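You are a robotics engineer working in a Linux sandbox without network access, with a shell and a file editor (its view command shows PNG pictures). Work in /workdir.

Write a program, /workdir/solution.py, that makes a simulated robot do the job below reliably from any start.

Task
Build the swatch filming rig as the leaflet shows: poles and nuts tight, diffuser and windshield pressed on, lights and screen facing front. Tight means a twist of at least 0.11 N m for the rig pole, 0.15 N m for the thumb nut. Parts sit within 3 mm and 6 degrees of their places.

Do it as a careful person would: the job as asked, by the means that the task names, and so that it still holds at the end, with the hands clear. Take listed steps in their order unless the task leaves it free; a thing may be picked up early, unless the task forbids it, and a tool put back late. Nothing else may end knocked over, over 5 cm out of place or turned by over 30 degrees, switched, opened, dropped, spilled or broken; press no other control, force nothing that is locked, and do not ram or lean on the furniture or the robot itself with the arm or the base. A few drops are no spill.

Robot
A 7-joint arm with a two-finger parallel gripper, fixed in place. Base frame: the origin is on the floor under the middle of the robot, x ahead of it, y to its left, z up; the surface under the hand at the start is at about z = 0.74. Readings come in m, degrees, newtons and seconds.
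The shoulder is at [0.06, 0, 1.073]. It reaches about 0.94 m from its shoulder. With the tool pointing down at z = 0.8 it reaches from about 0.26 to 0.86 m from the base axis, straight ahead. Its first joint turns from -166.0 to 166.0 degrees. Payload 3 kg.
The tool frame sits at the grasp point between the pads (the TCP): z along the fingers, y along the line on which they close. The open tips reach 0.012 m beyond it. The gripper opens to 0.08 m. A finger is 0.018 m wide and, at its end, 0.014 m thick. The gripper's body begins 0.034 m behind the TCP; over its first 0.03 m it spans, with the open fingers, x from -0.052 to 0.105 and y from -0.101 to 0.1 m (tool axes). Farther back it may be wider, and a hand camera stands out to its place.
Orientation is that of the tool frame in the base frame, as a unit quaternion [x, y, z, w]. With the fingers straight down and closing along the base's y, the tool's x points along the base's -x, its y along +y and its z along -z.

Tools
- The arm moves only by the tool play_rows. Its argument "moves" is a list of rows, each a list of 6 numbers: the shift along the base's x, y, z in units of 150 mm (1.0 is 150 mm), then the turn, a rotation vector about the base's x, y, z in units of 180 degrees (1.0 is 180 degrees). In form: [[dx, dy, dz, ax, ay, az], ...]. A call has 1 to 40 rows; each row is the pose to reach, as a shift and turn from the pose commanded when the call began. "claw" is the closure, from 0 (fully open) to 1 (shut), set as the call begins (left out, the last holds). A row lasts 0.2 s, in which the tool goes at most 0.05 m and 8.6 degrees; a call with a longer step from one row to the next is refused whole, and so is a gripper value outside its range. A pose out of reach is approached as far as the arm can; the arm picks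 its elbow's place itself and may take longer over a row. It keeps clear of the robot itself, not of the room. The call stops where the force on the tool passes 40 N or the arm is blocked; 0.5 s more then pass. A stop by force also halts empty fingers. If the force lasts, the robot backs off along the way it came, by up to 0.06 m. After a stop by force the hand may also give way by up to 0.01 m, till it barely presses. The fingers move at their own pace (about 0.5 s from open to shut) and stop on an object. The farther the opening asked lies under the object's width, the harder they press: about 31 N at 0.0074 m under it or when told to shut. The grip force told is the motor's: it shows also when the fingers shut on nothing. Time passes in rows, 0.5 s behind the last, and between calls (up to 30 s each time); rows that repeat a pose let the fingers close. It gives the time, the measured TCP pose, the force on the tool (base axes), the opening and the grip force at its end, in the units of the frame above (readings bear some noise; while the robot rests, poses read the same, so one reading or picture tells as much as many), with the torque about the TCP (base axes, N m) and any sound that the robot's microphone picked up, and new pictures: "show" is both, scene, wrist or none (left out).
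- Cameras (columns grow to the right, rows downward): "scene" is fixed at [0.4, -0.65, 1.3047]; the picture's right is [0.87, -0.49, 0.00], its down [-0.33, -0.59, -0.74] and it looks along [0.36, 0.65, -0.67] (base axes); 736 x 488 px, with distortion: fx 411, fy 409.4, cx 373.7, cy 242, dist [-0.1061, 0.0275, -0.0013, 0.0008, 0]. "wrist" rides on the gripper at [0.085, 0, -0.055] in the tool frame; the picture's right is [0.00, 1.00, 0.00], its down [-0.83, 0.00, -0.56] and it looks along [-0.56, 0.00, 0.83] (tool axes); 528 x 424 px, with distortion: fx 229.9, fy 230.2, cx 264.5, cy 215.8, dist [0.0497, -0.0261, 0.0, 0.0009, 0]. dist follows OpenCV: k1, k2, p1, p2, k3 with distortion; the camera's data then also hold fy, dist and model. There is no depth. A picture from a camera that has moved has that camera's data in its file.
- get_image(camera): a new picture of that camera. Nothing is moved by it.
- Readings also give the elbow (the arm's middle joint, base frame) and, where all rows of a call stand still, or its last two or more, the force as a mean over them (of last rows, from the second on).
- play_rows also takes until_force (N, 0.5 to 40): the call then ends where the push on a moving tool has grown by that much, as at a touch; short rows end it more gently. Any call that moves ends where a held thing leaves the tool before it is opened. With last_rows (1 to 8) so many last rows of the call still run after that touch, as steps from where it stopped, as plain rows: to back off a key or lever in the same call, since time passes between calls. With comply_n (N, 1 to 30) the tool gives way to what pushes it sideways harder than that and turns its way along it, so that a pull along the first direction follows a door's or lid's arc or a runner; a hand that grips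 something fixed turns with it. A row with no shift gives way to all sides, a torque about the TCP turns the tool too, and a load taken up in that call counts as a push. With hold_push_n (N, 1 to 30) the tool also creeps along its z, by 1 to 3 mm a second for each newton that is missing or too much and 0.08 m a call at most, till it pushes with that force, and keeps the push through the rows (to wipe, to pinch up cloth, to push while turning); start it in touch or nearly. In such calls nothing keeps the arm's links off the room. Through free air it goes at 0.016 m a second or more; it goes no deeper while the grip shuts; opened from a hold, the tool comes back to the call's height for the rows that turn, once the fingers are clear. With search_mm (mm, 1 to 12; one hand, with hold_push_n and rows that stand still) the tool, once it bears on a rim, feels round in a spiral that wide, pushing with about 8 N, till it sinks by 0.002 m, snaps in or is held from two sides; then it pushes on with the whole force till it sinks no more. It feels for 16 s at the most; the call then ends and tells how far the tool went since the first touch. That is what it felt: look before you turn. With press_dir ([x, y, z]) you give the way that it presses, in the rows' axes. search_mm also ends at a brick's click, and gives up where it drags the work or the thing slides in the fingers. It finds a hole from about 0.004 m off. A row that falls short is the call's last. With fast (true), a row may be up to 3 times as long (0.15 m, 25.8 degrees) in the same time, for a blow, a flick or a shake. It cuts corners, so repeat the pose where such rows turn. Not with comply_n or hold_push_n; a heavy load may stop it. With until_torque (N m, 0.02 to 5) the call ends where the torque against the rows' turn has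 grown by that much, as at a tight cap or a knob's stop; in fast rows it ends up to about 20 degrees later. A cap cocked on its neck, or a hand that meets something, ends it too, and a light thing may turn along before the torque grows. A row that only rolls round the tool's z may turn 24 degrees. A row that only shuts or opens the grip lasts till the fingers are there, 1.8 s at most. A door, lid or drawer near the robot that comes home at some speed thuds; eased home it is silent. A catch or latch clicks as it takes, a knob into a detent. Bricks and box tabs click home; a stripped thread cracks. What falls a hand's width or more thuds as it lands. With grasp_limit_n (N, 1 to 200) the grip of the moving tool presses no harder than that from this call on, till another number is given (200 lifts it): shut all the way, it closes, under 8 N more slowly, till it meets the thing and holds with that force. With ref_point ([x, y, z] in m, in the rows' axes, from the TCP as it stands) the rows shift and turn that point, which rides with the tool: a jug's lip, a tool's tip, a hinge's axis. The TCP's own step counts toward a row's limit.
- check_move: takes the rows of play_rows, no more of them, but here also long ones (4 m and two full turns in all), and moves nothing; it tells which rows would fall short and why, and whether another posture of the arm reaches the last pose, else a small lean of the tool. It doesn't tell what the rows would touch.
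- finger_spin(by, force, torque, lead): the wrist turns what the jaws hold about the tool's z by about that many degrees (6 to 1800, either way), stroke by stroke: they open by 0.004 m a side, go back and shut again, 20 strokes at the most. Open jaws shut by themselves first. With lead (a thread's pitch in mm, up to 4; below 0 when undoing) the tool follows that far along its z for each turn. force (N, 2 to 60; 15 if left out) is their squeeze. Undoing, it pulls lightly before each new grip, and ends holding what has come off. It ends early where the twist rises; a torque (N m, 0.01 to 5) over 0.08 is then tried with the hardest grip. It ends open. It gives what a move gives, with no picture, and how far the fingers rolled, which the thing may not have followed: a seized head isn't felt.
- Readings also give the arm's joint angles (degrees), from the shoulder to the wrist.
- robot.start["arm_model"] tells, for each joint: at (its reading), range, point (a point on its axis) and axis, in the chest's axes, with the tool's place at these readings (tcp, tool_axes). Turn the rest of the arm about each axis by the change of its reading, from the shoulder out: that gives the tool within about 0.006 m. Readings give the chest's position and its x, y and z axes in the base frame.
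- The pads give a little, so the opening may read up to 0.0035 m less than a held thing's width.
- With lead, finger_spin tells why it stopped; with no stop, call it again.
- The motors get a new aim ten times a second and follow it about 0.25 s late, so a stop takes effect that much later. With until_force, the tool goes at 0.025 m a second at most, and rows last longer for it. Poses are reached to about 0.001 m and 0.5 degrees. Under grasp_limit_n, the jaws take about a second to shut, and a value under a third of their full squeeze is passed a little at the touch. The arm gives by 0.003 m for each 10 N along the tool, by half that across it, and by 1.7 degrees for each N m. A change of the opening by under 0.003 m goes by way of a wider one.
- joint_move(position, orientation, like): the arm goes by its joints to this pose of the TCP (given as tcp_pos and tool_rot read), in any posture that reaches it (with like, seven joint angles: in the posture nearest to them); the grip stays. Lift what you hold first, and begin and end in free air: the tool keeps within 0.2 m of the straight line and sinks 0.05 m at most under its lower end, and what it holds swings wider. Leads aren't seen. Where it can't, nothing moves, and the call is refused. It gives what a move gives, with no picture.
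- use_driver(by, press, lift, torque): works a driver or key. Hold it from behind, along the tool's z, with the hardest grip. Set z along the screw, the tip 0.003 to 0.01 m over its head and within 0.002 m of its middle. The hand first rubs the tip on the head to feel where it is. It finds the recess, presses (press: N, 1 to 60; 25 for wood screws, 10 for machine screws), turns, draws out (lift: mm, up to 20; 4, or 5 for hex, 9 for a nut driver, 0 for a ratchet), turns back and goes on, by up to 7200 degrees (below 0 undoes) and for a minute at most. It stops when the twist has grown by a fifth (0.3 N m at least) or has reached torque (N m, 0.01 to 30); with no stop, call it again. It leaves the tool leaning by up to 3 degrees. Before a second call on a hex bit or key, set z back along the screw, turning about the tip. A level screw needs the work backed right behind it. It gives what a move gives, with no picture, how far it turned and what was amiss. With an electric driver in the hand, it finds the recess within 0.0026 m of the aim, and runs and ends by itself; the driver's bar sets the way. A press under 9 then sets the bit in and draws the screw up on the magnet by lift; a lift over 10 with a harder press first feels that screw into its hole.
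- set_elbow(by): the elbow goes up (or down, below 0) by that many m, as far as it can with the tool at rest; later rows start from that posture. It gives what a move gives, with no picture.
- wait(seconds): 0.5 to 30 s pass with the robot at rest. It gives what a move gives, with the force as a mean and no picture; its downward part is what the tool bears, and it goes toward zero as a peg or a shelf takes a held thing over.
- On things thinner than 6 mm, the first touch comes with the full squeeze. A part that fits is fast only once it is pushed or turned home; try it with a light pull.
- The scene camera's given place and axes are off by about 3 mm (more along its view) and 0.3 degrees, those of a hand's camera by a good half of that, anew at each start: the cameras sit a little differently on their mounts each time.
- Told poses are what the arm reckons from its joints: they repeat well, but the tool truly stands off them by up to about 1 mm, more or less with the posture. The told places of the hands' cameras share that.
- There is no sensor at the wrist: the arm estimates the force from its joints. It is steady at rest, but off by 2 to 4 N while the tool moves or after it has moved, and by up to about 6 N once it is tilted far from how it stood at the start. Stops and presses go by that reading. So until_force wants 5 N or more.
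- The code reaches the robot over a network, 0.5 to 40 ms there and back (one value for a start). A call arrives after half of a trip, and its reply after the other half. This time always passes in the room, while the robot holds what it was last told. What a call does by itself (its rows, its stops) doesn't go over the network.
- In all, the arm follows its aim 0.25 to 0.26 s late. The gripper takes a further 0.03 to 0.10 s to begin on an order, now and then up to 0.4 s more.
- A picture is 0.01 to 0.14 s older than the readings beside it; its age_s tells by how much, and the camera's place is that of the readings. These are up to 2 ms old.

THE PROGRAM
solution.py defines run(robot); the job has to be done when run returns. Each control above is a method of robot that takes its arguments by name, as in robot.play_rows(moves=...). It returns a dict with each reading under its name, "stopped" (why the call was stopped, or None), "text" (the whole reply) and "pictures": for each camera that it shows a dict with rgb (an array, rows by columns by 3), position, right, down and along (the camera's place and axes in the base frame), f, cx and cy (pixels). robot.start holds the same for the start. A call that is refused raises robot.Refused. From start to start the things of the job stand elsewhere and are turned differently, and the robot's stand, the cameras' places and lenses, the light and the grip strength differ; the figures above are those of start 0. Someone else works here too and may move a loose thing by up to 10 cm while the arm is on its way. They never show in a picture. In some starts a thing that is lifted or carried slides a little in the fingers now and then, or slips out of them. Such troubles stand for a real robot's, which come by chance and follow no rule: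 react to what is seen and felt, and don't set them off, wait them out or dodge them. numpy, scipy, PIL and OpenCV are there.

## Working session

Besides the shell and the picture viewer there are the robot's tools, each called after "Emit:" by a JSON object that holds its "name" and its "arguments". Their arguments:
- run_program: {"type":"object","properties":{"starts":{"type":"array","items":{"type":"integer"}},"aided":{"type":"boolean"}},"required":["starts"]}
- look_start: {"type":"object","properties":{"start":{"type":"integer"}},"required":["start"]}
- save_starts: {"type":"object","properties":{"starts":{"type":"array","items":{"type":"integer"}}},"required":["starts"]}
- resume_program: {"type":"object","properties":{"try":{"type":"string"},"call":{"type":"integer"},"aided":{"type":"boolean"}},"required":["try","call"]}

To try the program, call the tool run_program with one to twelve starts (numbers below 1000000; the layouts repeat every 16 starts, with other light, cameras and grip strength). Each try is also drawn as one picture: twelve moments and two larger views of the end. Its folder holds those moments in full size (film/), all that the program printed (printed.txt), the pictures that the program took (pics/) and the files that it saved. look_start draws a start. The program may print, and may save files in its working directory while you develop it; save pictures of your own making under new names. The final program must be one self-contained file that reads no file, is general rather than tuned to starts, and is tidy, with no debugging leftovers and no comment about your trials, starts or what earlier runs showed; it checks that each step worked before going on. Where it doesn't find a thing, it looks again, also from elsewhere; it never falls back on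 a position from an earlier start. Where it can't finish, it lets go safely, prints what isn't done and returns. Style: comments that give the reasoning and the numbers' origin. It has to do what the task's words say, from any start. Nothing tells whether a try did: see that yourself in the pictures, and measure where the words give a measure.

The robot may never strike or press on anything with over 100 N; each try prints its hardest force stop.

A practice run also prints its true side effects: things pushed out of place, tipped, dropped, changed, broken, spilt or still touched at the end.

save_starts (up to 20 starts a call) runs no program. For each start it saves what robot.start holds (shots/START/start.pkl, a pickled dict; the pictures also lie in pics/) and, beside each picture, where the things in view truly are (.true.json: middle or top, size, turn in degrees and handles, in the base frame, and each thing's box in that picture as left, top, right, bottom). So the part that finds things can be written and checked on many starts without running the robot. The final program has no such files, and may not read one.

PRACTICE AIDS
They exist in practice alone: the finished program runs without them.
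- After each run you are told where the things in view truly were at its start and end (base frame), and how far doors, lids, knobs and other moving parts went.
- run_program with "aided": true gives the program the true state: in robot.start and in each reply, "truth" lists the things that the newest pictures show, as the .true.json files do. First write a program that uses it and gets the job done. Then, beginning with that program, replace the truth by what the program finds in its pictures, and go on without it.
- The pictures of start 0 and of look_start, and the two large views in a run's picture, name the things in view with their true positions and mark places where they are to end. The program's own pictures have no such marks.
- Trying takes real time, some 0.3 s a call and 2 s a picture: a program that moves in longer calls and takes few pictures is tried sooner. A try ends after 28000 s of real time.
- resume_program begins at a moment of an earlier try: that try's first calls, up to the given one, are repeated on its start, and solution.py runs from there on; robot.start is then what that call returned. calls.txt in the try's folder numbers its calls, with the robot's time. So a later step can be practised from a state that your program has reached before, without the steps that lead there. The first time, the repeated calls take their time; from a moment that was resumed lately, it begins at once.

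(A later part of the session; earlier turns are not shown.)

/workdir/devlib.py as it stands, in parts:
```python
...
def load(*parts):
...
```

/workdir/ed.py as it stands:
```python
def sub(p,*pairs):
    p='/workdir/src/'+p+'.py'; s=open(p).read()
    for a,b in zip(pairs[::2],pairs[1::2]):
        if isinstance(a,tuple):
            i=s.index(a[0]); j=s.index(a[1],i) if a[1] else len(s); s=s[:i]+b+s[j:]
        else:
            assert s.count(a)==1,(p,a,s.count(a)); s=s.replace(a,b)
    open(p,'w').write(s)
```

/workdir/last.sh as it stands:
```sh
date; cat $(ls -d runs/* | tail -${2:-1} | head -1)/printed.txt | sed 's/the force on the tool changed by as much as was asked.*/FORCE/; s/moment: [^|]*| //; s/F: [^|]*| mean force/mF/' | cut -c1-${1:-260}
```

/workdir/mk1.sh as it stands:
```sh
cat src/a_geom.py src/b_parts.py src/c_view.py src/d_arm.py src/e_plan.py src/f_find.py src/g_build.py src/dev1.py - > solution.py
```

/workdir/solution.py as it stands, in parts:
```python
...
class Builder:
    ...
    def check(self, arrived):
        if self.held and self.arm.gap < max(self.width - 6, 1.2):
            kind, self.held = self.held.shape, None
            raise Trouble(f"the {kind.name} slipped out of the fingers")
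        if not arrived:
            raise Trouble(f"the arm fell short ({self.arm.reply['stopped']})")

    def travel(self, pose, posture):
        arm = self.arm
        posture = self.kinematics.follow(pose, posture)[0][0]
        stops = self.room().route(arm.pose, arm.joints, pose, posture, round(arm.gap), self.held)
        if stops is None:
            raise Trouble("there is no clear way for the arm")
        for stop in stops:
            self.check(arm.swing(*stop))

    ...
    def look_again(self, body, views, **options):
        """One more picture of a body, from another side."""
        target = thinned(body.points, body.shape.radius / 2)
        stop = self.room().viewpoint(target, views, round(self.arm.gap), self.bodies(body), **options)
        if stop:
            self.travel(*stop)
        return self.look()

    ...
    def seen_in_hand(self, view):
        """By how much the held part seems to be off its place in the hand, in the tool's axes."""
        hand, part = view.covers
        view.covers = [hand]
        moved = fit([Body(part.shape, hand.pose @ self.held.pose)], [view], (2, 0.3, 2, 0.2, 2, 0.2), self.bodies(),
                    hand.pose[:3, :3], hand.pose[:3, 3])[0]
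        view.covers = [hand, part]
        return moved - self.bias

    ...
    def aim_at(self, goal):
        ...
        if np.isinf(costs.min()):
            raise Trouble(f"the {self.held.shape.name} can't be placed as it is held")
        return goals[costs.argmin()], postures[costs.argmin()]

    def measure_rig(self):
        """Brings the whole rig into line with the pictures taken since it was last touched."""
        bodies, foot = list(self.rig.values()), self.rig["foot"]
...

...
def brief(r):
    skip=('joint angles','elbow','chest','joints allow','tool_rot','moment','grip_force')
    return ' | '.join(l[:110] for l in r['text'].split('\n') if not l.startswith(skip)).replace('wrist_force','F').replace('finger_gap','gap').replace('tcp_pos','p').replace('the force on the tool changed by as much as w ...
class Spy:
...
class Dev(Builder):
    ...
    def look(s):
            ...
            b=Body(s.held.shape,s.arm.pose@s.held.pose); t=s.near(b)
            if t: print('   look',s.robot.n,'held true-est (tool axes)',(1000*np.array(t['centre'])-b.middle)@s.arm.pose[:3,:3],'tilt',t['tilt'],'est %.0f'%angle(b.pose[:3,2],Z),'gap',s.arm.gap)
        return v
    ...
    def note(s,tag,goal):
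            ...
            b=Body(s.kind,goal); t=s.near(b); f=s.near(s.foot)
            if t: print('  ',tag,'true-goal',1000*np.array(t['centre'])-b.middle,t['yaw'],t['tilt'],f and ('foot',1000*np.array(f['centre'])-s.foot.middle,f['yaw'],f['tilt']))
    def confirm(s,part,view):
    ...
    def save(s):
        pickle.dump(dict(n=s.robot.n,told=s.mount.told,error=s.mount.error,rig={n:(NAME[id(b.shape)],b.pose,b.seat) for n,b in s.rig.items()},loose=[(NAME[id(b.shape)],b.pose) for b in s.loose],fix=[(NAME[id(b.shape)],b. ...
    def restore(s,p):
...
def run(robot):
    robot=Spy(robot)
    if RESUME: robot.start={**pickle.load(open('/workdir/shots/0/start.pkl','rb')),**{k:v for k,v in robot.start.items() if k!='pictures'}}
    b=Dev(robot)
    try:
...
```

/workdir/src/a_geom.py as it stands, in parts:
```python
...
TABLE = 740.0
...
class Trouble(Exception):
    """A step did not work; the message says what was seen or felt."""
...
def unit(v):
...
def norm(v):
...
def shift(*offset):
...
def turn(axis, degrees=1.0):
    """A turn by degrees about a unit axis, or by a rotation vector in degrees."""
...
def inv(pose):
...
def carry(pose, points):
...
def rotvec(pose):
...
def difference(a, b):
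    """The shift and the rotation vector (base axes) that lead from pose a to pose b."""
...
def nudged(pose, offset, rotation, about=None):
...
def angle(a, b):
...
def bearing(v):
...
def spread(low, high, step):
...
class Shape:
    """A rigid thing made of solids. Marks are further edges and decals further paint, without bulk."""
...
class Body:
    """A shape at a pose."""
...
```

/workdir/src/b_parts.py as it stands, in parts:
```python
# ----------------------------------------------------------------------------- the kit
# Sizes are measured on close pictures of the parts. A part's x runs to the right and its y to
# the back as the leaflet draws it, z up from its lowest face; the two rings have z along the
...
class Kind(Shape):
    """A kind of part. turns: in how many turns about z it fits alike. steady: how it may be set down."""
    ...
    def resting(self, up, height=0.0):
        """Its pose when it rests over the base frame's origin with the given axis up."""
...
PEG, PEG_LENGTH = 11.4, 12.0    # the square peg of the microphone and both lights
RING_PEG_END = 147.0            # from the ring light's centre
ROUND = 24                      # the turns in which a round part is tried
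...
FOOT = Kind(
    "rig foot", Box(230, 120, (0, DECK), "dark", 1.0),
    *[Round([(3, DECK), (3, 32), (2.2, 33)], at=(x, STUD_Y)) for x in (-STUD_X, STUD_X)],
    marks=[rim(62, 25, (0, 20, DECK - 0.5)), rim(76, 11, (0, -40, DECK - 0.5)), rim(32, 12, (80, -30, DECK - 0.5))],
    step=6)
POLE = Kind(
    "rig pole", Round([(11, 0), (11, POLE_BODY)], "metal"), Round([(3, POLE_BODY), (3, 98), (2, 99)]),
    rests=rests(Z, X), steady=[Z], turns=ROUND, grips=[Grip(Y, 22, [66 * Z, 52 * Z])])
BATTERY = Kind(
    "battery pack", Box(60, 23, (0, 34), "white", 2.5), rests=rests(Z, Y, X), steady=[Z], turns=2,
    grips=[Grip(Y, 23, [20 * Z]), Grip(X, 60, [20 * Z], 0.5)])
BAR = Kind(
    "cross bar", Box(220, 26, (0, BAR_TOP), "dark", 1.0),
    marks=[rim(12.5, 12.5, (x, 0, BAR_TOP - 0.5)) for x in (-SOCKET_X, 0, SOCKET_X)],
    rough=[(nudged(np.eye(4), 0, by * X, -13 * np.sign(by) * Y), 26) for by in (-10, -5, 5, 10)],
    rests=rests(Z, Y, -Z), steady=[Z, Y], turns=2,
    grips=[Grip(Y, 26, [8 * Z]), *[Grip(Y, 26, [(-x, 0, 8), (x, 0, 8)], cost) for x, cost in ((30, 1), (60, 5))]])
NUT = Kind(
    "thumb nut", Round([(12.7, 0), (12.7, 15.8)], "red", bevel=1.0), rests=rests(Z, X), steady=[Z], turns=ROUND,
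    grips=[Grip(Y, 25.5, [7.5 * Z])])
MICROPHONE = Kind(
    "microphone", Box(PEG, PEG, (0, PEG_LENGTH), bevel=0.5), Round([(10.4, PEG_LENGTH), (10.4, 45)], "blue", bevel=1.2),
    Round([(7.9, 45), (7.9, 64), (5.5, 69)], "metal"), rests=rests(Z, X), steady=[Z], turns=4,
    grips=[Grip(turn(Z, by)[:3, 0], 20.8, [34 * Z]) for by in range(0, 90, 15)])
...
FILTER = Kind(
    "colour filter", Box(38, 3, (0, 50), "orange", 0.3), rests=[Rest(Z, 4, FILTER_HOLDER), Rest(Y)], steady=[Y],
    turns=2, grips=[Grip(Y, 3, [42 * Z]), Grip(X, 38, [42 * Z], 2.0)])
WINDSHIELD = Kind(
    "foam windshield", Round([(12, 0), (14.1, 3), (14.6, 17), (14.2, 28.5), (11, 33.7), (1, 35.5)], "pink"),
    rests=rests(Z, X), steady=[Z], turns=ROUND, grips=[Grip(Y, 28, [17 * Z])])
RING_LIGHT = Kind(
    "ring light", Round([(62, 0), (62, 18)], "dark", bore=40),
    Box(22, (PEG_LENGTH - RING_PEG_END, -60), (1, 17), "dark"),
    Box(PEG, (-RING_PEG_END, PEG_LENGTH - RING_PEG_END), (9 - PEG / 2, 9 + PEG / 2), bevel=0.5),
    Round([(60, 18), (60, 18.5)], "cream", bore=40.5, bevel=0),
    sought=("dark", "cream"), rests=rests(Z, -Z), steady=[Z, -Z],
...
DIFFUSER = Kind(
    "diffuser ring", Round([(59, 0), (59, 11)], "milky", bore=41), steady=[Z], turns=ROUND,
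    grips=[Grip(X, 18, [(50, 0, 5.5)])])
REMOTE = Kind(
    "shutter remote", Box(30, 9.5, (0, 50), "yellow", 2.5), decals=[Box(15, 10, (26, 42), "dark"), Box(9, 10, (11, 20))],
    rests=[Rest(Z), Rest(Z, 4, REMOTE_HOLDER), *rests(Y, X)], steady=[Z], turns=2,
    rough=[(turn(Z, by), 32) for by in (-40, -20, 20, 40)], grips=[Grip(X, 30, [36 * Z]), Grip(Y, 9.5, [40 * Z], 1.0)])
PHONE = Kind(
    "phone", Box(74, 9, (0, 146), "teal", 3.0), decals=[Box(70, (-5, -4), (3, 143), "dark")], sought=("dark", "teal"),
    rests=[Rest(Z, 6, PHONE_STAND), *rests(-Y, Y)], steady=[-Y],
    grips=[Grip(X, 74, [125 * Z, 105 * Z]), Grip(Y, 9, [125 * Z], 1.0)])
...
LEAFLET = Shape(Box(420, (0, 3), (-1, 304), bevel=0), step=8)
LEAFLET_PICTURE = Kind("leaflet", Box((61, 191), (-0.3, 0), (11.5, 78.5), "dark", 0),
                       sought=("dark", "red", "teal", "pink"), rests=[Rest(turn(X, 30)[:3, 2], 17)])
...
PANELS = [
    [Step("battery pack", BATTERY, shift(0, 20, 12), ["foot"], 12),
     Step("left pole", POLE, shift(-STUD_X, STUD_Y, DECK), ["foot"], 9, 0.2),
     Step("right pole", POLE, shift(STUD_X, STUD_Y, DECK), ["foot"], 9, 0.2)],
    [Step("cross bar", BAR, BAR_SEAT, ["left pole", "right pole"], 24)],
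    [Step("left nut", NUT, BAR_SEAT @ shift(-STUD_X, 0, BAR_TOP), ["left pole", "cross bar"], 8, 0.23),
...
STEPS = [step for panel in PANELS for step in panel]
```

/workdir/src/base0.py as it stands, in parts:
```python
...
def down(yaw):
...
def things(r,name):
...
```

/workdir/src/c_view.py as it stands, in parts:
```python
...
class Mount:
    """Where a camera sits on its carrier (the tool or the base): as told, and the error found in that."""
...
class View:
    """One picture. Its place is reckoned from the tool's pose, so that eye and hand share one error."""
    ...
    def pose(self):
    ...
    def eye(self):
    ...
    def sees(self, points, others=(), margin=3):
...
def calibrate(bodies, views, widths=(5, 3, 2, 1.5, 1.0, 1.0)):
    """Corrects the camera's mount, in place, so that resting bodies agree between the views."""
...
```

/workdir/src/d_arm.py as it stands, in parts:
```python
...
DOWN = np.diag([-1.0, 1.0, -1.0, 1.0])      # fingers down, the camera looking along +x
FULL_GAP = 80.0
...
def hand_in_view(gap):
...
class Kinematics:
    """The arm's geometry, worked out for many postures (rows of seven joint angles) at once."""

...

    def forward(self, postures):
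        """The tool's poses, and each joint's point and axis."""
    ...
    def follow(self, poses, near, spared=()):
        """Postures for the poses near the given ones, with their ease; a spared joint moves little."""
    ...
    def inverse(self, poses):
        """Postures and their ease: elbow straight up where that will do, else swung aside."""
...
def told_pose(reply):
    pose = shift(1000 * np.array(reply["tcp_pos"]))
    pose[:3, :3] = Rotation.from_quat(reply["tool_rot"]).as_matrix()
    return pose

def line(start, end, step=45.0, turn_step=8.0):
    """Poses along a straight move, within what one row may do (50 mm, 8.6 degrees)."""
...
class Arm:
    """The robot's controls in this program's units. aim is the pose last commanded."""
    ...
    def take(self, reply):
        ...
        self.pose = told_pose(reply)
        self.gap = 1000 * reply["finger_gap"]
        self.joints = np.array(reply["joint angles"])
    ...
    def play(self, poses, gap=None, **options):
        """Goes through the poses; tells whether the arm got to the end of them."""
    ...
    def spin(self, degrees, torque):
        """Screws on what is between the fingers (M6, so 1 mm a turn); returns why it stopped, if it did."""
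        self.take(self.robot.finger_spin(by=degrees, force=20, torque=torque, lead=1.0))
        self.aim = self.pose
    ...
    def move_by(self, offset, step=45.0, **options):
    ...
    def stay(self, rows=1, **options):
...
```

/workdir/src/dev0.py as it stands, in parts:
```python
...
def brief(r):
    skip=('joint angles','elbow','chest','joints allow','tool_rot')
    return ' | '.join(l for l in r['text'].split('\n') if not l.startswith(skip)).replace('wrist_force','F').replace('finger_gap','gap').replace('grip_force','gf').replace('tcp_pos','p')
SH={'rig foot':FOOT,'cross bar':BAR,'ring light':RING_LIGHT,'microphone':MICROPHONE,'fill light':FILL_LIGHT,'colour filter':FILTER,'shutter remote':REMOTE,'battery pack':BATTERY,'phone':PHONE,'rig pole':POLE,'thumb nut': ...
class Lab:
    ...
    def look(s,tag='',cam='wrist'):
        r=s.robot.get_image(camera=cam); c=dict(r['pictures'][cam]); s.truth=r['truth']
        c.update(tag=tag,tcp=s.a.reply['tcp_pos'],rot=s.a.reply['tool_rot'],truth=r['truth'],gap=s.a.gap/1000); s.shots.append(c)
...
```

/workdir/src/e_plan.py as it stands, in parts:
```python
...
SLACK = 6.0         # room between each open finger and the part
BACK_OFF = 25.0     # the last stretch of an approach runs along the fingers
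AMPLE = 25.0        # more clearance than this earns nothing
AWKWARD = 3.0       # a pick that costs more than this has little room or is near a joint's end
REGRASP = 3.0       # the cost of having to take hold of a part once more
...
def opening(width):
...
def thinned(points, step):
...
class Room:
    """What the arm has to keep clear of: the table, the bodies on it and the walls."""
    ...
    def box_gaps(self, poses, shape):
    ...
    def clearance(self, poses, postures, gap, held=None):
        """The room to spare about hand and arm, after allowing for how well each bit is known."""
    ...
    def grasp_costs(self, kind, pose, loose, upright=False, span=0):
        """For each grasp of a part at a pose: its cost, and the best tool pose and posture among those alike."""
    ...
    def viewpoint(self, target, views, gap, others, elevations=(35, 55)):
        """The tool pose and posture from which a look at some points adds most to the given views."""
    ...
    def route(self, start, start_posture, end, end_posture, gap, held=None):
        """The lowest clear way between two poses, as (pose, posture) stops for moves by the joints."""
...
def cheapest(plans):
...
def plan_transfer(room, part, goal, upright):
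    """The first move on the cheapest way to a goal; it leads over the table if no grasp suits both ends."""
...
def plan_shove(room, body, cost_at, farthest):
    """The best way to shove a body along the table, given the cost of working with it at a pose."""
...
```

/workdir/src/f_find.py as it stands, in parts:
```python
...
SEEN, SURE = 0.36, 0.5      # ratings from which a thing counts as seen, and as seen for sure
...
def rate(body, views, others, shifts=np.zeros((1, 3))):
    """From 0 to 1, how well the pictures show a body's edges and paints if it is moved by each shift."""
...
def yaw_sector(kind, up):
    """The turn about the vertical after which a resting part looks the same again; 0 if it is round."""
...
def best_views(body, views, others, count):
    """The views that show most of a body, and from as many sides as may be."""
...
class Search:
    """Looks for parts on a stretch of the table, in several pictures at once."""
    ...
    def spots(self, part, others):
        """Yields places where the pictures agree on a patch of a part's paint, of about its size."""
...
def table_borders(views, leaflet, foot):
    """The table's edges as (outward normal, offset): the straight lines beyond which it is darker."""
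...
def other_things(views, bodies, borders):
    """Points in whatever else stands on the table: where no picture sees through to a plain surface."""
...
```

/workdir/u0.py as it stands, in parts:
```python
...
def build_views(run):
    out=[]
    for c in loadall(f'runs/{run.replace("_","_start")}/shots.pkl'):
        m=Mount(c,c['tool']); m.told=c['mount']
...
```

```bash
cd /workdir && python3 - <<'E'
from ed import sub
sub('e_plan','for by in (3, 6, 8.5, 11)]','for by in (3, 6, 8.5, 10.5, 12)]',
('''    if easiest > AWKWARD + REGRASP:''','''    return best
'''),'''    if easiest > AWKWARD + REGRASP and part.points[:, 2].max() < TABLE + LOW:
        def cost_at(pose):
            # Even where it still can't be gripped, it is better off farther from the tall things.
            gain = np.diff([room.headroom(carry(at, kind.middle)) for at in (part.pose, pose)])[0]
            return min(room.grasp_costs(kind, pose, True)[0].min(), 40 - gain / 5 if gain > 5 else np.inf)

        shove = plan_shove(room, part, cost_at, 80)
        best = cheapest([best, shove._replace(cost=shove.cost + REGRASP + place.min())])
''',
'''
Grasps =''','''LOW = 40.0          # things lower than this pass under the hand's body, and don't topple if shoved

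Grasps =''',
'''        free, open_above = (KDTree(points[:, :2]).query(spots)[0]
                            for points in (self.points, self.points[self.points[:, 2] > TABLE + 40]))
''','''        free = KDTree(self.points[:, :2]).query(spots)[0]
''','np.minimum(open_above, 190)','np.minimum(self.headroom(spots), 190)',
'''    def free_spots(''','''    def headroom(self, spots):
        """How far it is from each spot to the nearest thing that isn't low."""
        return KDTree(self.points[self.points[:, 2] > TABLE + LOW, :2]).query(spots[..., :2])[0]

    def free_spots(''')
sub('f_find','ndimage.binary_dilation(filled, iterations=2) & (taken > 0.6 * shown + 0.6)','ndimage.binary_dilation(filled) & (taken > 0.7 * shown + 0.6)')
sub('b_parts','''FILL_LIGHT = Kind(''','''BARE_PEG = Shape(MICROPHONE.solids[0])
FILL_LIGHT = Kind(''')
E
cat > src/g_build.py <<'E'


# ----------------------------------------------------------------------------- looking about

HIGH = 1060.0       # at this height the fingers pass over the leaflet, the tallest thing on the table


class Workplace:
    """What is known of the things on the table, and how the arm gets about and looks at them."""

    def __init__(self, robot):
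        self.robot, self.arm, self.kinematics = robot, Arm(robot), Kinematics(robot.start)
        self.mount = Mount(robot.start["pictures"]["wrist"], self.arm.pose)
        self.rig, self.loose, self.fixtures = {}, [], []
        self.borders, self.clutter = [], np.zeros((0, 3))
        self.held, self.width = None, 0
        self.views, self.stations = [], []

    @property
    def foot(self):
        return self.rig["foot"]

    def bodies(self, *without):
        return [body for body in [*self.rig.values(), *self.loose, *self.fixtures] if body not in without]

    def room(self, *without):
        return Room(self.kinematics, self.bodies(*without), self.borders, self.clutter)

    def check(self, arrived=True):
        if self.held and self.arm.gap < max(self.width - 6, 1.2):
            raise Trouble(f"the {self.held.shape.name} slipped out of the grip")
        if not arrived:
            raise Trouble(f"the arm fell short ({self.arm.reply['stopped']})")

    def move(self, pose, step=30.0, **options):
        self.check(self.arm.move(pose, step, **options))

    def swing(self, pose, posture, halvings=3):
        """Goes by the joints. A long move, or one that the arm won't make, is made in halves."""
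        arm = self.arm
        if np.abs(posture - arm.joints).max() < 130:
            arrived = arm.swing(pose, posture)
            self.check(arrived or (halvings and not arm.reply["stopped"]))
            if arrived:
                return
            halvings -= 1
        middle = (arm.joints + posture) / 2
        self.swing(self.kinematics.forward(middle[None])[0][0], middle, halvings)
        self.swing(pose, posture, halvings)

    def travel(self, pose, posture):
        arm = self.arm
        posture = self.kinematics.follow(pose, posture)[0][0]
        stops = self.room().route(arm.pose, arm.joints, pose, posture, round(arm.gap), self.held)
        if stops is None:
            raise Trouble("there is no clear way for the arm")
        for stop in stops:
            self.swing(*stop)

    def look(self):
        picture = self.robot.get_image(camera="wrist")["pictures"]["wrist"]
        riders = [Body(hand_in_view(round(self.arm.gap)), np.eye(4))] + [self.held] * bool(self.held)
        return View(picture, self.mount, self.arm.pose, [Body(b.shape, self.arm.pose @ b.pose) for b in riders])

    def look_again(self, body, views, **options):
        """One more picture of a body, from another side."""
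        target = thinned(body.points, body.shape.radius / 2)
        stop = self.room().viewpoint(target, views, round(self.arm.gap), self.bodies(body), **options)
        if stop:
            self.travel(*stop)
        return self.look()

    def look_round(self, spot, height=HIGH):
        """Four pictures a quarter turn apart, from as nearly over a spot as reach and room allow."""
        shoulder, room, views = self.kinematics.shoulder, self.room(), []
        spot = spot * (X + Y) + height * Z
        handy = shoulder + 450 * unit((self.foot.middle - shoulder) * (X + Y) if self.rig else X)
        places = [spot + part * (handy - spot) * (X + Y) + up * Z for part in spread(0, 1, 0.1) for up in range(0, 200, 30)]
        places.sort(key=lambda place: norm(place - spot))
        rolls = self.kinematics.limits[:, 6].mean() + np.array([-135, -45, 45, 135])
        for roll in rolls[::1 if self.arm.joints[6] < rolls.mean() else -1]:
            poses = np.array([shift(place) @ turn(Z, bearing(place - shoulder) - roll) @ DOWN for place in places])
            postures, ease = self.kinematics.inverse(poses)
            usable = (ease > 0.6) & (room.clearance(poses, postures, round(self.arm.gap), self.held) >= AMPLE)
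            if usable.any():
                self.travel(poses[usable.argmax()], postures[usable.argmax()])
                views.append(self.look())
        return views

    def look_further(self):
        self.views += self.look_round(self.stations.pop(0))

    def sight(self, kind, others):
        """Finds a thing (with any holder), looking from further stations until it shows well enough."""
        while True:
            rating, found = Search(self.views, (400, 0), 900, self.borders).find(kind, others)
            # With few pictures a look-alike is easily taken for it.
            if rating > (SURE if self.stations and len(self.views) < 12 else SEEN):
                return found
            if not self.stations:
                raise Trouble(f"the {kind.name} is nowhere to be seen")
            self.look_further()

    def find_part(self, kind):
        holders = [body for body in self.fixtures if any(body.shape is rest.holder for rest in kind.rests)]
        part, *holder = self.sight(kind, self.bodies(*holders))
        self.loose.append(part)
        if holder:
            self.fixtures = [body for body in self.fixtures if body not in holders] + holder

    def find_missing(self):
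        """Finds the parts still wanted, the showy ones first, so that they aren't taken for the pale ones."""
        for kind in (RING_LIGHT, BAR, PHONE, FILL_LIGHT, FILTER, NUT, WINDSHIELD, MICROPHONE, REMOTE, BATTERY, POLE,
                     DIFFUSER):
            known = sum(body.shape is kind for body in self.bodies() + [self.held] * bool(self.held))
            for _ in range(sum(step.kind is kind for step in STEPS) - known):
                self.find_part(kind)

    def stations_along_table(self):
        right, back = turn(Z, bearing(self.fixtures[0].pose[:3, 0]))[:3, :2].T
        return [self.fixtures[0].pose[:3, 3] + x * right - y * back
                for x, y in ((-280, 200), (230, 150), (480, 230), (0, 380), (0, 80), (350, 420), (-300, 420), (450, 0))]

    def survey(self):
        """Finds the foot, the leaflet, the table's edges and the parts, and calibrates the camera."""
        scene = self.robot.start["pictures"]["scene"]
        self.arm.move_by(max(HIGH - self.arm.pose[2, 3], 0) * Z, gap=FULL_GAP)
        self.views = [View(scene, Mount(scene, np.eye(4)), np.eye(4))]
        self.stations = [self.arm.pose[:3, 3]] + [450 * turn(Z, by)[:3, 0] for by in (0, 35, -35)]
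        self.look_further()
        self.rig["foot"], = self.sight(FOOT, [])
        over_foot = self.look_round(self.foot.middle)
        self.views = self.views[1:] + over_foot
        self.rig["foot"], = self.sight(FOOT, [])
        calibrate([self.foot], over_foot)

        picture, = self.sight(LEAFLET_PICTURE, self.bodies())
        leaflet = Body(LEAFLET, picture.pose)
        fit([picture, leaflet], self.views, (2, 2, 1, 0, 0, 1.5), self.bodies())
        self.fixtures, self.borders = [leaflet], table_borders(self.views, leaflet, self.foot)
        self.stations = self.stations_along_table()
        for _ in range(3):
            self.look_further()
        self.find_missing()
        self.clutter = other_things(self.views, self.bodies(), self.borders)

        # Pictures from two heights tell the camera's place from its tilt; close ones also tell the foot's front.
        self.views = self.look_round(self.foot.middle, 900)
        before = self.foot.middle
        self.find_rig()
        calibrate([self.foot], self.views + over_foot * bool(norm(self.foot.middle - before) < 6))

    def still_there(self, bodies):
        """Whether the newest pictures show some bodies about where they were; if so, they are set right."""
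        first, others = Body(bodies[0].shape, bodies[0].pose), self.bodies(bodies[0])
        views = [view for view in best_views(first, self.views, others, 4) if self.in_plain_view(bodies[0], view, 520)]
        if views:
            if settle([first], views, others) < SEEN:
                return False
            change = first.pose @ inv(bodies[0].pose)
            for body in bodies:
                body.pose = change @ body.pose
        return True

    def in_plain_view(self, body, view, reach):
        return norm(view.eye - body.middle) < reach and view.sees(body.points[:30], self.bodies(body)).mean() > 0.6

    def find_rig(self):
        if not self.still_there(list(self.rig.values())):
            change = self.sight(FOOT, self.bodies(*self.rig.values()))[0].pose @ inv(self.foot.pose)
            for body in self.rig.values():
                body.pose = change @ body.pose

    def take_stock(self, near):
        """Checks where the things about a spot are, and finds any that are missing."""
        self.views, self.stations = [], [near, *self.stations_along_table()]
        self.look_further()
        self.find_rig()
        self.loose = [part for part in self.loose if self.still_there([part])]
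        self.find_missing()

    def confirm(self, body, view):
        """Checks that a body shows where it is expected."""
        shifts = np.mgrid[-4:5:2, -4:5:2, :1].reshape(3, -1).T
        if self.in_plain_view(body, view, 400) and rate(body, [view], self.bodies(), shifts).max() < GONE:
            raise Trouble(f"the {body.shape.name} is no longer where it was")


# ----------------------------------------------------------------------------- the work

# Distances and directions by which a part is tried beside its measured place; the fits have 0.5 mm of play.
PECKS = [(0, 0)] + [(0.9, by) for by in (0, 180, 60, 240, 120, 300)] + [
    (1.8, by + back) for by in (0, 30, 150, 60, 120, 90) for back in (0, 180)]


class Builder(Workplace):
    def __init__(self, robot):
        super().__init__(robot)
        self.seats, self.rig_views, self.bias = {"foot": np.eye(4)}, [], np.zeros(6)

    def approach(self, part, plan):
        """Brings the open fingers to a part, measuring it anew at each stage."""
        arm = self.arm

        def tool(back=0.0, up=0.0):
            return shift(up * Z) @ part.pose @ plan.tool @ shift(-back * Z)

        def measure(view):
            self.confirm(part, view)
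            views.append(view)
            turnable = yaw_sector(part.shape, part.pose[2, :3]) > 90
            fit([part], views, (3, 3, 0.4, 0, 0, 4 * turnable), self.bodies())

        views, foreseen = [], self.look()
        foreseen.carrier, foreseen.covers = tool(BACK_OFF), [Body(hand_in_view(round(arm.gap)), tool(BACK_OFF))]
        measure(self.look_again(part, [foreseen]))
        arm.stay(gap=plan.gap)
        self.travel(tool(BACK_OFF, 50), plan.posture)
        measure(self.look())
        self.move(tool(BACK_OFF), 17)
        measure(self.look())
        arm.move(tool(), 4, until_force=8)
        try:
            self.check(norm(difference(arm.pose, tool())[0]) < 2.5)
            measure(self.look())
        except Trouble:
            self.back_off()
            raise
        arm.move(tool())

    def back_off(self):
        """Draws the fingers back and lifts them; returns the pictures from on the way."""
        self.arm.move(self.arm.aim @ shift(-BACK_OFF * Z), 13)
        views = [self.look()]
        self.arm.move_by(50 * Z)
        return views + [self.look()]

    def let_go(self):
        self.held = None
        self.arm.stay(gap=opening(self.width))
        return self.back_off()

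    def shove(self, body, plan):
        arm = self.arm
        self.approach(body, plan)
        start = arm.pose
        arm.move_by(plan.way, 4, until_force=20)
        body.pose = shift(difference(start, arm.pose)[0] * (X + Y) - 7 * unit(plan.way)) @ body.pose
        arm.move_by(-5 * unit(plan.way))
        self.back_off()
        self.rig_views = []
        self.take_stock(body.middle)

    def pick(self, part, plan):
        arm, self.width = self.arm, plan.gap - 2 * SLACK
        self.approach(part, plan)
        for _ in range(3):
            # A stop by force halts the fingers too.
            if arm.stay(2, gap=0, grasp_limit_n=60):
                break
        if not max(plan.width - 4.5, 1.2) < arm.gap < max(plan.width, self.width) + 3:
            gap = arm.gap
            self.let_go()
            raise Trouble(f"the fingers shut to {gap:.1f} mm on the {part.shape.name}")
        # The pads centre and align the part; it keeps only its errors within their plane.
        error = inv(arm.pose) @ part.pose @ plan.tool
        self.held = Body(part.shape, shift(error[:3, 3] * (X + Z)) @ turn(rotvec(error) * Y) @ inv(plan.grasp))
        self.width = max(plan.width, arm.gap)
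        self.loose.remove(part)
        self.bias = self.seen_in_hand(self.look())
        self.move(shift(35 * Z) @ arm.aim, 9)

    def seen_in_hand(self, view):
        """By how much the held part seems to be off its place in the hand, in the tool's axes."""
        hand, part = view.covers
        view.covers = [hand]
        moved = fit([Body(part.shape, hand.pose @ self.held.pose)], [view], (2, 0.3, 2, 0.2, 2, 0.2), self.bodies(),
                    hand.pose[:3, :3], hand.pose[:3, 3])
        view.covers = [hand, part]
        return moved

    def allow_for_sliding(self, views):
        slid = [self.seen_in_hand(view) - self.bias for view in views]
        self.note("slid", slid)

    def aim_at(self, goal):
        """Of the turns in which the held part fits its goal, the handiest: its cost, pose and the arm's posture."""
        goals = goal @ self.held.shape.alike
        costs, postures = self.room().costs(goals @ inv(self.held.pose), opening(self.width))
        return costs.min(), goals[costs.argmin()], postures[costs.argmin()]

    def bring(self, goal, out, height):
        """Carries the held part to a height off its goal; returns the goal as turned, and the last pictures."""
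        cost, goal, posture = self.aim_at(goal)
        if np.isinf(cost):
            raise Trouble(f"the {self.held.shape.name} can't be placed as it is held")
        self.travel(shift((height + 35) * out) @ goal @ inv(self.held.pose), posture)
        views = [self.look()]
        self.arm.move_by(-35 * out, 5, until_force=8)
        views.append(self.look())
        self.allow_for_sliding(views)
        return goal, views

    def measure_rig(self):
        """Brings the whole rig into line with the pictures taken since it was last touched."""
        level = shift(*self.foot.pose[:2, 3], TABLE) @ turn(Z, bearing(self.foot.pose[:3, 0])) @ inv(self.foot.pose)
        for body in self.rig.values():
            body.pose = level @ body.pose
        fit(list(self.rig.values()), self.rig_views, (3, 3, 0.4, 0, 0, 2), self.bodies())

    def put_on(self, step):
        """Takes the held part to its seat on the rig, fastens it and checks that it stays there."""
        out = -self.foot.pose[:3, 1] if step.kind is DIFFUSER else Z
        goal, views = self.bring(self.foot.pose @ step.seat, out, step.entry + 10)
        seat = inv(self.foot.pose) @ goal
        self.confirm(self.foot, views[0])
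        self.rig_views += views
        self.measure_rig()
        guides = [self.rig[name] for name in step.guides]
        fit(guides, self.rig_views, (0.5, 0.5, 0.1, 0, 0, 0.5), self.bodies(), widths=(1.5, 1.2, 1))
        goal = guides[0].pose @ inv(self.seats[step.guides[0]]) @ seat
        try:
            if step.kind is DIFFUSER:
                self.press_diffuser(goal)
            else:
                self.insert(step, goal)
        except Trouble:
            self.arm.move_by((step.entry + 15) * out, 4)
            raise
        if step.torque:
            self.screw(step)
        self.rig_views = self.let_go()
        part = self.rig[step.name] = Body(step.kind, goal)
        self.seats[step.name] = seat
        self.rig_views.append(self.look_again(part, self.rig_views))
        self.measure_rig()
        self.note("left", goal)
        found = Body(step.kind, part.pose)
        fit([found], self.rig_views, (2, 2, 2, 2, 2, 2), self.bodies(part))
        if rate(found, self.rig_views, self.bodies(part)) < GONE:
            del self.rig[step.name]
            raise Trouble(f"the {step.name} didn't stay in its place")

    def insert(self, step, goal):
        """Lowers the held part into its seat, or onto the start of its thread."""
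        arm, snaps = self.arm, self.arm.snaps
        seated = goal @ inv(self.held.pose)

        def lower(force):
            arm.move_by((seated[2, 3] - 6 - arm.aim[2, 3]) * Z, 1.2, until_force=force)
            self.check()
            self.note("down", goal)
            return (arm.pose @ self.held.pose - goal)[2, 3]

        # A part that lands on the rim is tried again a little to the side; sliding it would drag the rig.
        rim_height = step.entry
        for radius, direction in PECKS:
            aside = radius * turn(Z, direction)[:3, :3] @ np.cross(Z, seated[:3, 1])
            arm.move_by((seated[2, 3] + rim_height + 2.5 - arm.aim[2, 3]) * Z, 4)
            self.move(shift(aside + (rim_height + 2.5) * Z) @ seated, 4)
            height = lower(6)
            if height < rim_height - 1.3:
                break
            rim_height = max(rim_height, height - 1)
        else:
            raise Trouble(f"the {step.name} didn't go in")
        if not step.torque:
            for force in (10, 18):
                height = lower(force)
                if arm.snaps > snaps if step.kind is WINDSHIELD else height - rim_height + step.entry < 2.5:
                    return
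            raise Trouble(f"the {step.name} stopped {height:.1f} mm short of its seat")

    def press_diffuser(self, goal):
        """Presses the diffuser on until it snaps. The ring light leans back about its peg meanwhile."""
        arm, snaps, ring = self.arm, self.arm.snaps, self.rig["ring light"]
        lever = RING_PEG_END - PEG_LENGTH / 2
        right, up, out = ring.pose[:3, :3].T

        def path(*depths):
            # The wrist gives a little, so that the faces meet 0.7 mm in.
            return [nudged(shift(aside - min(depth, 0.7) * out) @ goal, 0, -np.degrees(max(depth, 0) / lever) * right,
                           carry(ring.pose, (0, -lever, 9))) @ inv(self.held.pose) for depth in depths]

        for radius, direction in PECKS[:1] + PECKS[7:]:
            aside = 0.8 * radius * turn(out, direction)[:3, :3] @ right
            self.move(*path(-5), 3)
            arm.play(path(*spread(-5, 15, 0.8)))
            for depth in range(20, 41, 5):
                if not arm.play(path(*spread(depth - 5, depth, 0.8), depth, depth)) or arm.snaps > snaps:
                    break
            self.note("down", goal)
            arm.play(line(arm.aim, *path(depth - 1)) + path(*spread(0 if arm.snaps > snaps else -5, depth - 1, 1.5)[::-1]))
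            self.check()
            if arm.snaps > snaps:
                return
        raise Trouble("the diffuser didn't snap on")

    def screw(self, step):
        """Turns the held part until it is tight: in long strokes if the hand has room to sweep all round."""
        arm, home = self.arm, self.arm.aim
        poses = np.array([home @ turn(Z, by) for by in range(0, 360, 10)])
        postures = self.kinematics.follow(poses, arm.joints)[0]
        roomy = self.room().clearance(poses, postures, opening(self.width)).min() > 4
        # A nut takes seven turns, a pole three.
        for _ in range(6 if roomy else 100):
            stopped = arm.spin(1500 if roomy else 40, step.torque)
            self.note("spin", home @ self.held.pose)
            if stopped:
                break
            if not roomy:
                arm.move(shift((arm.aim - home)[2, 3] * Z) @ home)
        if "torque asked for" not in str(stopped):
            self.let_go()
            raise Trouble(f"the {step.name} didn't come tight ({stopped})")

    def set_down(self, target):
        kind = self.held.shape
        target, _ = self.bring(target, Z, 8)
        self.arm.move(shift(-0.5 * Z) @ target @ inv(self.held.pose), 1, until_force=5)
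        self.check()
        self.note("set", target)
        self.loose.append(Body(kind, target))
        self.let_go()

    def put_away(self):
        """Sets what is held, or still hangs in the fingers, down on a free spot."""
        kind, room = self.held.shape, self.room()
        if self.arm.gap < 1.2:
            self.held = None
            return
        if self.arm.gap < self.width - 6:
            # It has slid down to a thinner end, such as a pole's stud.
            top = Body(kind, self.arm.pose @ self.held.pose).points[:, 2].max()
            self.held.pose = inv(self.arm.pose) @ shift((self.arm.pose[2, 3] - top) * Z) @ self.arm.pose @ self.held.pose
            self.width = self.arm.gap
        for ups in (kind.steady, [rest.up for rest in kind.rests]):
            targets = [shift(*spot, 0) @ turn(Z, yaw) @ kind.resting(up)
                       for spot in room.free_spots(kind.radius) for up in ups for yaw in range(0, 360, 30)]
            options = [self.aim_at(target)[:2] for target in targets if room.box_gaps(target[None], kind)[0].min() > 12]
            cost, target = min(options, key=lambda option: option[0], default=(np.inf, None))
            if np.isfinite(cost):
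                return self.set_down(target)
        raise Trouble(f"there is no place to set the {kind.name} down")

    def measure_peg(self, microphone):
        """Finds how the standing microphone's square peg is turned; it shows only from low down."""
        views = [self.look()]
        for _ in range(3):
            views.append(self.look_again(microphone, views, elevations=(20, 30)))
            self.confirm(microphone, views[-1])
            fit([microphone], views[1:], (3, 3, 0.4, 0, 0, 0), self.bodies())
        self.note("peg", microphone)

    def make_room_for_screwing(self):
        """Shoves the foot by a few cm if the hand can't stand upright over both its studs."""
        def cost_at(pose):
            return sum(room.grasp_costs(step.kind, pose @ step.seat, False, True)[0].min() for step in STEPS if step.torque)

        room = self.room(self.foot)
        if cost_at(self.foot.pose) > 2 * AWKWARD:
            plan = plan_shove(room, self.foot, cost_at, 40)
            if plan.cost < cost_at(self.foot.pose):
                self.shove(self.foot, plan)

    def advance(self, steps):
        """Makes one move towards the first of a panel's steps that can be taken without much bother."""
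        options = []
        for step in steps:
            options += [(plan_transfer(self.room(part), part, self.foot.pose @ step.seat, bool(step.torque)), step, part)
                        for part in self.loose if part.shape is step.kind and self.prepare(part)]
            plan, chosen, part = min(options, key=lambda option: option[0].cost)
            if plan.cost < 5 * AWKWARD:
                break
        if np.isinf(plan.cost):
            raise Trouble(f"the hand can't get at the {chosen.name} or its place")
        if plan.way is not None:
            return self.shove(part, plan)
        self.pick(part, plan)
        return self.put_on(chosen) if plan.target is None else self.set_down(plan.target)

    def prepare(self, part):
        if part.shape is MICROPHONE and part.pose[2, 2] > 0.9:
            self.measure_peg(part)
        return True

    def recover(self):
        """Frees the hand and finds out how things stand now."""
        near, self.rig_views = self.arm.pose[:3, 3], []
        if self.held:
            self.put_away()
        self.arm.stay(gap=FULL_GAP)
        self.take_stock(near)

    def build(self, panel):
        troubled = False
        for _ in range(8 * len(panel)):
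            steps = [step for step in panel if step.name not in self.rig]
            if not steps:
                return
            try:
                if troubled:
                    self.recover()
                troubled = False
                if len(self.rig) == 1:
                    self.make_room_for_screwing()
                self.advance(steps)
            except Trouble as trouble:
                print(f"Trying again: {trouble}.")
                troubled = True
        raise Trouble("too many tries have failed")
E
cat > src/dev1.py <<'E'

import pickle,time,traceback,os
np.set_printoptions(precision=2,suppress=True,linewidth=200)
KINDS={k.name:k for k in list(globals().values()) if isinstance(k,Kind)}
SHAPES={n:k for n,k in list(globals().items()) if isinstance(k,Shape) and n.isupper()}
NAME={id(k):n for n,k in SHAPES.items()}
def brief(r):
    skip=('joint angles','elbow','chest','joints allow','tool_rot','moment','grip_force','tcp_pos','t:')
    return ' | '.join(l[:110] for l in r['text'].split('\n') if not l.startswith(skip)).replace('wrist_force','F').replace('finger_gap','gap').replace('the force on the tool changed by as much as was asked; the commanded pose now lies on the','FORCE')
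class Spy:
    def __init__(s,robot): s.r=robot; s.start=robot.start; s.Refused=robot.Refused; s.n=0; s.truth=robot.start.get('truth') or []; s.pic=None
    def __getattr__(s,n):
        def call(**k):
            s.n+=1
            try: r=getattr(s.r,n)(**k)
            except s.Refused as e: print('   !',s.n,n,'REFUSED',e); raise
            if n=='get_image': s.truth=r.get('truth') or []; s.pic=r['pictures'][k['camera']]
            elif r['stopped'] and 'as was asked' not in r['text'] and n!='finger_spin' or 'heard' in r['text'] or 'reach' in r['text']: print('   !',s.n,n,brief(r))
            return r
        return call
_fit=fit
QUIET=[0]
def fit(bodies,views,*a,**k):
    m=_fit(bodies,views,*a,**k)
    if not QUIET[0]: print('   fit',NAME[id(bodies[0].shape)],len(bodies),len(views),m)
    return m
def quiet(f):
    def g(*a,**k):
        QUIET[0]+=1
        try: return f(*a,**k)
        finally: QUIET[0]-=1
    return g
settle=quiet(settle); Builder.seen_in_hand=quiet(Builder.seen_in_hand)
_find=Search.find
def find(s,kind,others):
    r,f=_find(s,kind,others); print('  FIND',kind.name,len(s.views),'%.2f'%r,f and (f[0].middle.round(),round(bearing(f[0].pose[:3,0])),f[0].pose[2,:3].round(),len(f))); return r,f
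Search.find=find
class Dev(Builder):
    last={}
    def look(s):
        v=super().look(); c=dict(s.robot.pic); c.update(n=s.robot.n,tool=s.arm.pose,gap=s.arm.gap,truth=s.robot.truth,mount=s.mount.told@s.mount.error,told=s.mount.told,held=s.held and (NAME[id(s.held.shape)],s.held.pose),bodies=[(NAME[id(b.shape)],b.pose) for b in s.bodies()],by=traceback.extract_stack()[-2].name)
        c['rgb']=cv2.imencode('.png',np.ascontiguousarray(c['rgb']))[1]; pickle.dump(c,open('shots.pkl','ab'))
        if s.held:
            b=Body(s.held.shape,s.arm.pose@s.held.pose); t=s.near(b)
            if t: print('   look',s.robot.n,'held true-est',(1000*np.array(t['centre'])-b.middle)@s.arm.pose[:3,:3],'tilt',t['tilt'],'est %.0f'%angle(b.pose[:3,2],Z),'gap %.1f'%s.arm.gap)
        for t in s.robot.truth:
            L=s.last.setdefault(t['name'],[]); p=1000*np.array(t['centre'])
            if not(s.held and s.held.shape.name==t['name']) and min([norm(p-q) for q in L]+[norm(p-b.middle) for n,b in s.rig.items() if n!='foot']+[99])>8:
                if len(L)>=1+(t['name'] in('rig pole','thumb nut')): print('  TRUE MOVE',s.robot.n,t['name'],L[-1],p,t['tilt'],'tcp',s.arm.pose[:3,3].round())
                L.append(p)
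        return v
    def near(s,b):
        T=[t for t in s.robot.truth if t['name']==b.shape.name]
        return min(T,key=lambda t:norm(1000*np.array(t['centre'])-b.middle)) if T else None
    def note(s,tag,goal):
        if tag=='slid': return print('   slid',s.held.shape.name,*[x[[0,2,4]] for x in goal])
        if tag=='peg':
            t=s.near(goal)
            if t:
                print('   peg',s.robot.n,'true',t['yaw']%90,'est %.0f'%(bearing(goal.pose[:3,0])%90))
                if CHEAT: goal.pose=shift(goal.pose[:3,3])@turn(Z,t['yaw'])
            return
        if s.held: s.kind=s.held.shape; print('  ',tag,s.robot.n,*difference(goal,s.arm.pose@s.held.pose),brief(s.arm.reply))
        if tag=='down' and s.robot.truth: s.look()
        if tag!='spin':
            b=Body(s.kind,goal); t=s.near(b); f=s.near(s.foot); R=s.foot.pose[:3,:3]
            if t: print('  ',tag,'true-goal',(1000*np.array(t['centre'])-b.middle)@R,t['yaw'],t['tilt'],f and ('foot',(1000*np.array(f['centre'])-s.foot.middle)@R,f['yaw'],f['tilt']))
        if tag=='left': print('   left rate',rate(list(s.rig.values())[-1],s.rig_views,s.bodies()))
    def confirm(s,part,view):
        sh=np.mgrid[-4:5:2,-4:5:2,:1].reshape(3,-1).T
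        print('   confirm',s.robot.n,*['%s%s=%.0f'%('*'*(b is part),NAME[id(b.shape)][:5].lower(),100*rate(b,[view],s.bodies(),sh).max()) for b in [s.foot,*s.loose] if s.in_plain_view(b,view,400)])
        super().confirm(part,view)
    def approach(s,part,plan):
        T=part.pose@plan.tool; print(' pick',part.shape.name,s.robot.n,'cost %.1f tilt %.0f gap %.0f'%(plan.cost,angle(T[:3,2],-Z),plan.gap),plan.tool[:3,3].round(),plan.posture.round(),plan.way,plan.target is not None and plan.target[:3,3].round())
        super().approach(part,plan)
    def advance(s,steps):
        s.save(); print('STEP',steps[0].name,s.robot.n,s.arm.reply['t'],time.ctime()[11:19],flush=True)
        if steps[0].name==STOP: raise KeyboardInterrupt
        super().advance(steps)
    def recover(s): s.save(); print('RECOVER',s.robot.n); super().recover()
    def save(s):
        def e(b): return b and (NAME[id(b.shape)],b.pose)
        pickle.dump(dict(n=s.robot.n,told=s.mount.told,error=s.mount.error,rig={n:e(b) for n,b in s.rig.items()},seats=s.seats,loose=list(map(e,s.loose)),fix=list(map(e,s.fixtures)),held=e(s.held),width=s.width,borders=s.borders,clutter=s.clutter,aim=s.arm.aim,kin=s.kinematics.__dict__),open('state%d.pkl'%s.robot.n,'wb'))
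    def restore(s,p):
        def e(x): return x and Body(SHAPES[x[0]],x[1])
        d=pickle.load(open(p,'rb')); s.robot.n=d['n']; s.mount.told,s.mount.error=d['told'],d['error']; s.arm.aim=d['aim']; s.kinematics.__dict__=d['kin']
        s.rig={n:e(x) for n,x in d['rig'].items()}; s.seats=d['seats']; s.loose=list(map(e,d['loose'])); s.fixtures=list(map(e,d['fix'])); s.borders,s.clutter,s.held,s.width=d['borders'],d['clutter'],e(d['held']),d['width']
def run(robot):
    robot=Spy(robot)
    if RESUME: robot.start={**pickle.load(open('/workdir/shots/0/start.pkl','rb')),**{k:v for k,v in robot.start.items() if k!='pictures'}}
    b=Dev(robot)
    try:
        b.restore(RESUME) if RESUME else b.survey()
        b.save(); print('mount',b.mount.error[:3,3],rotvec(b.mount.error),len(b.clutter),robot.n,time.ctime()[11:19])
        HOOK(b)
        for panel in PANELS: b.build(panel)
        b.save(); print('DONE',robot.n,time.ctime()[11:19])
    except BaseException: print(traceback.format_exc())
    print(' '*2500)
RESUME=None; STOP=None; CHEAT=False; HOOK=lambda b:None
E
sh mk1.sh <<'E'
STOP='battery pack'
def HOOK(b):
    b.prepare([p for p in b.loose if p.shape is MICROPHONE][0])
E
python3 -c "import solution"; df -h /workdir | tail -1; du -sh runs
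```

```text
/dev/vda        252G  3.2G   78G   4% /
1.8G	runs
```

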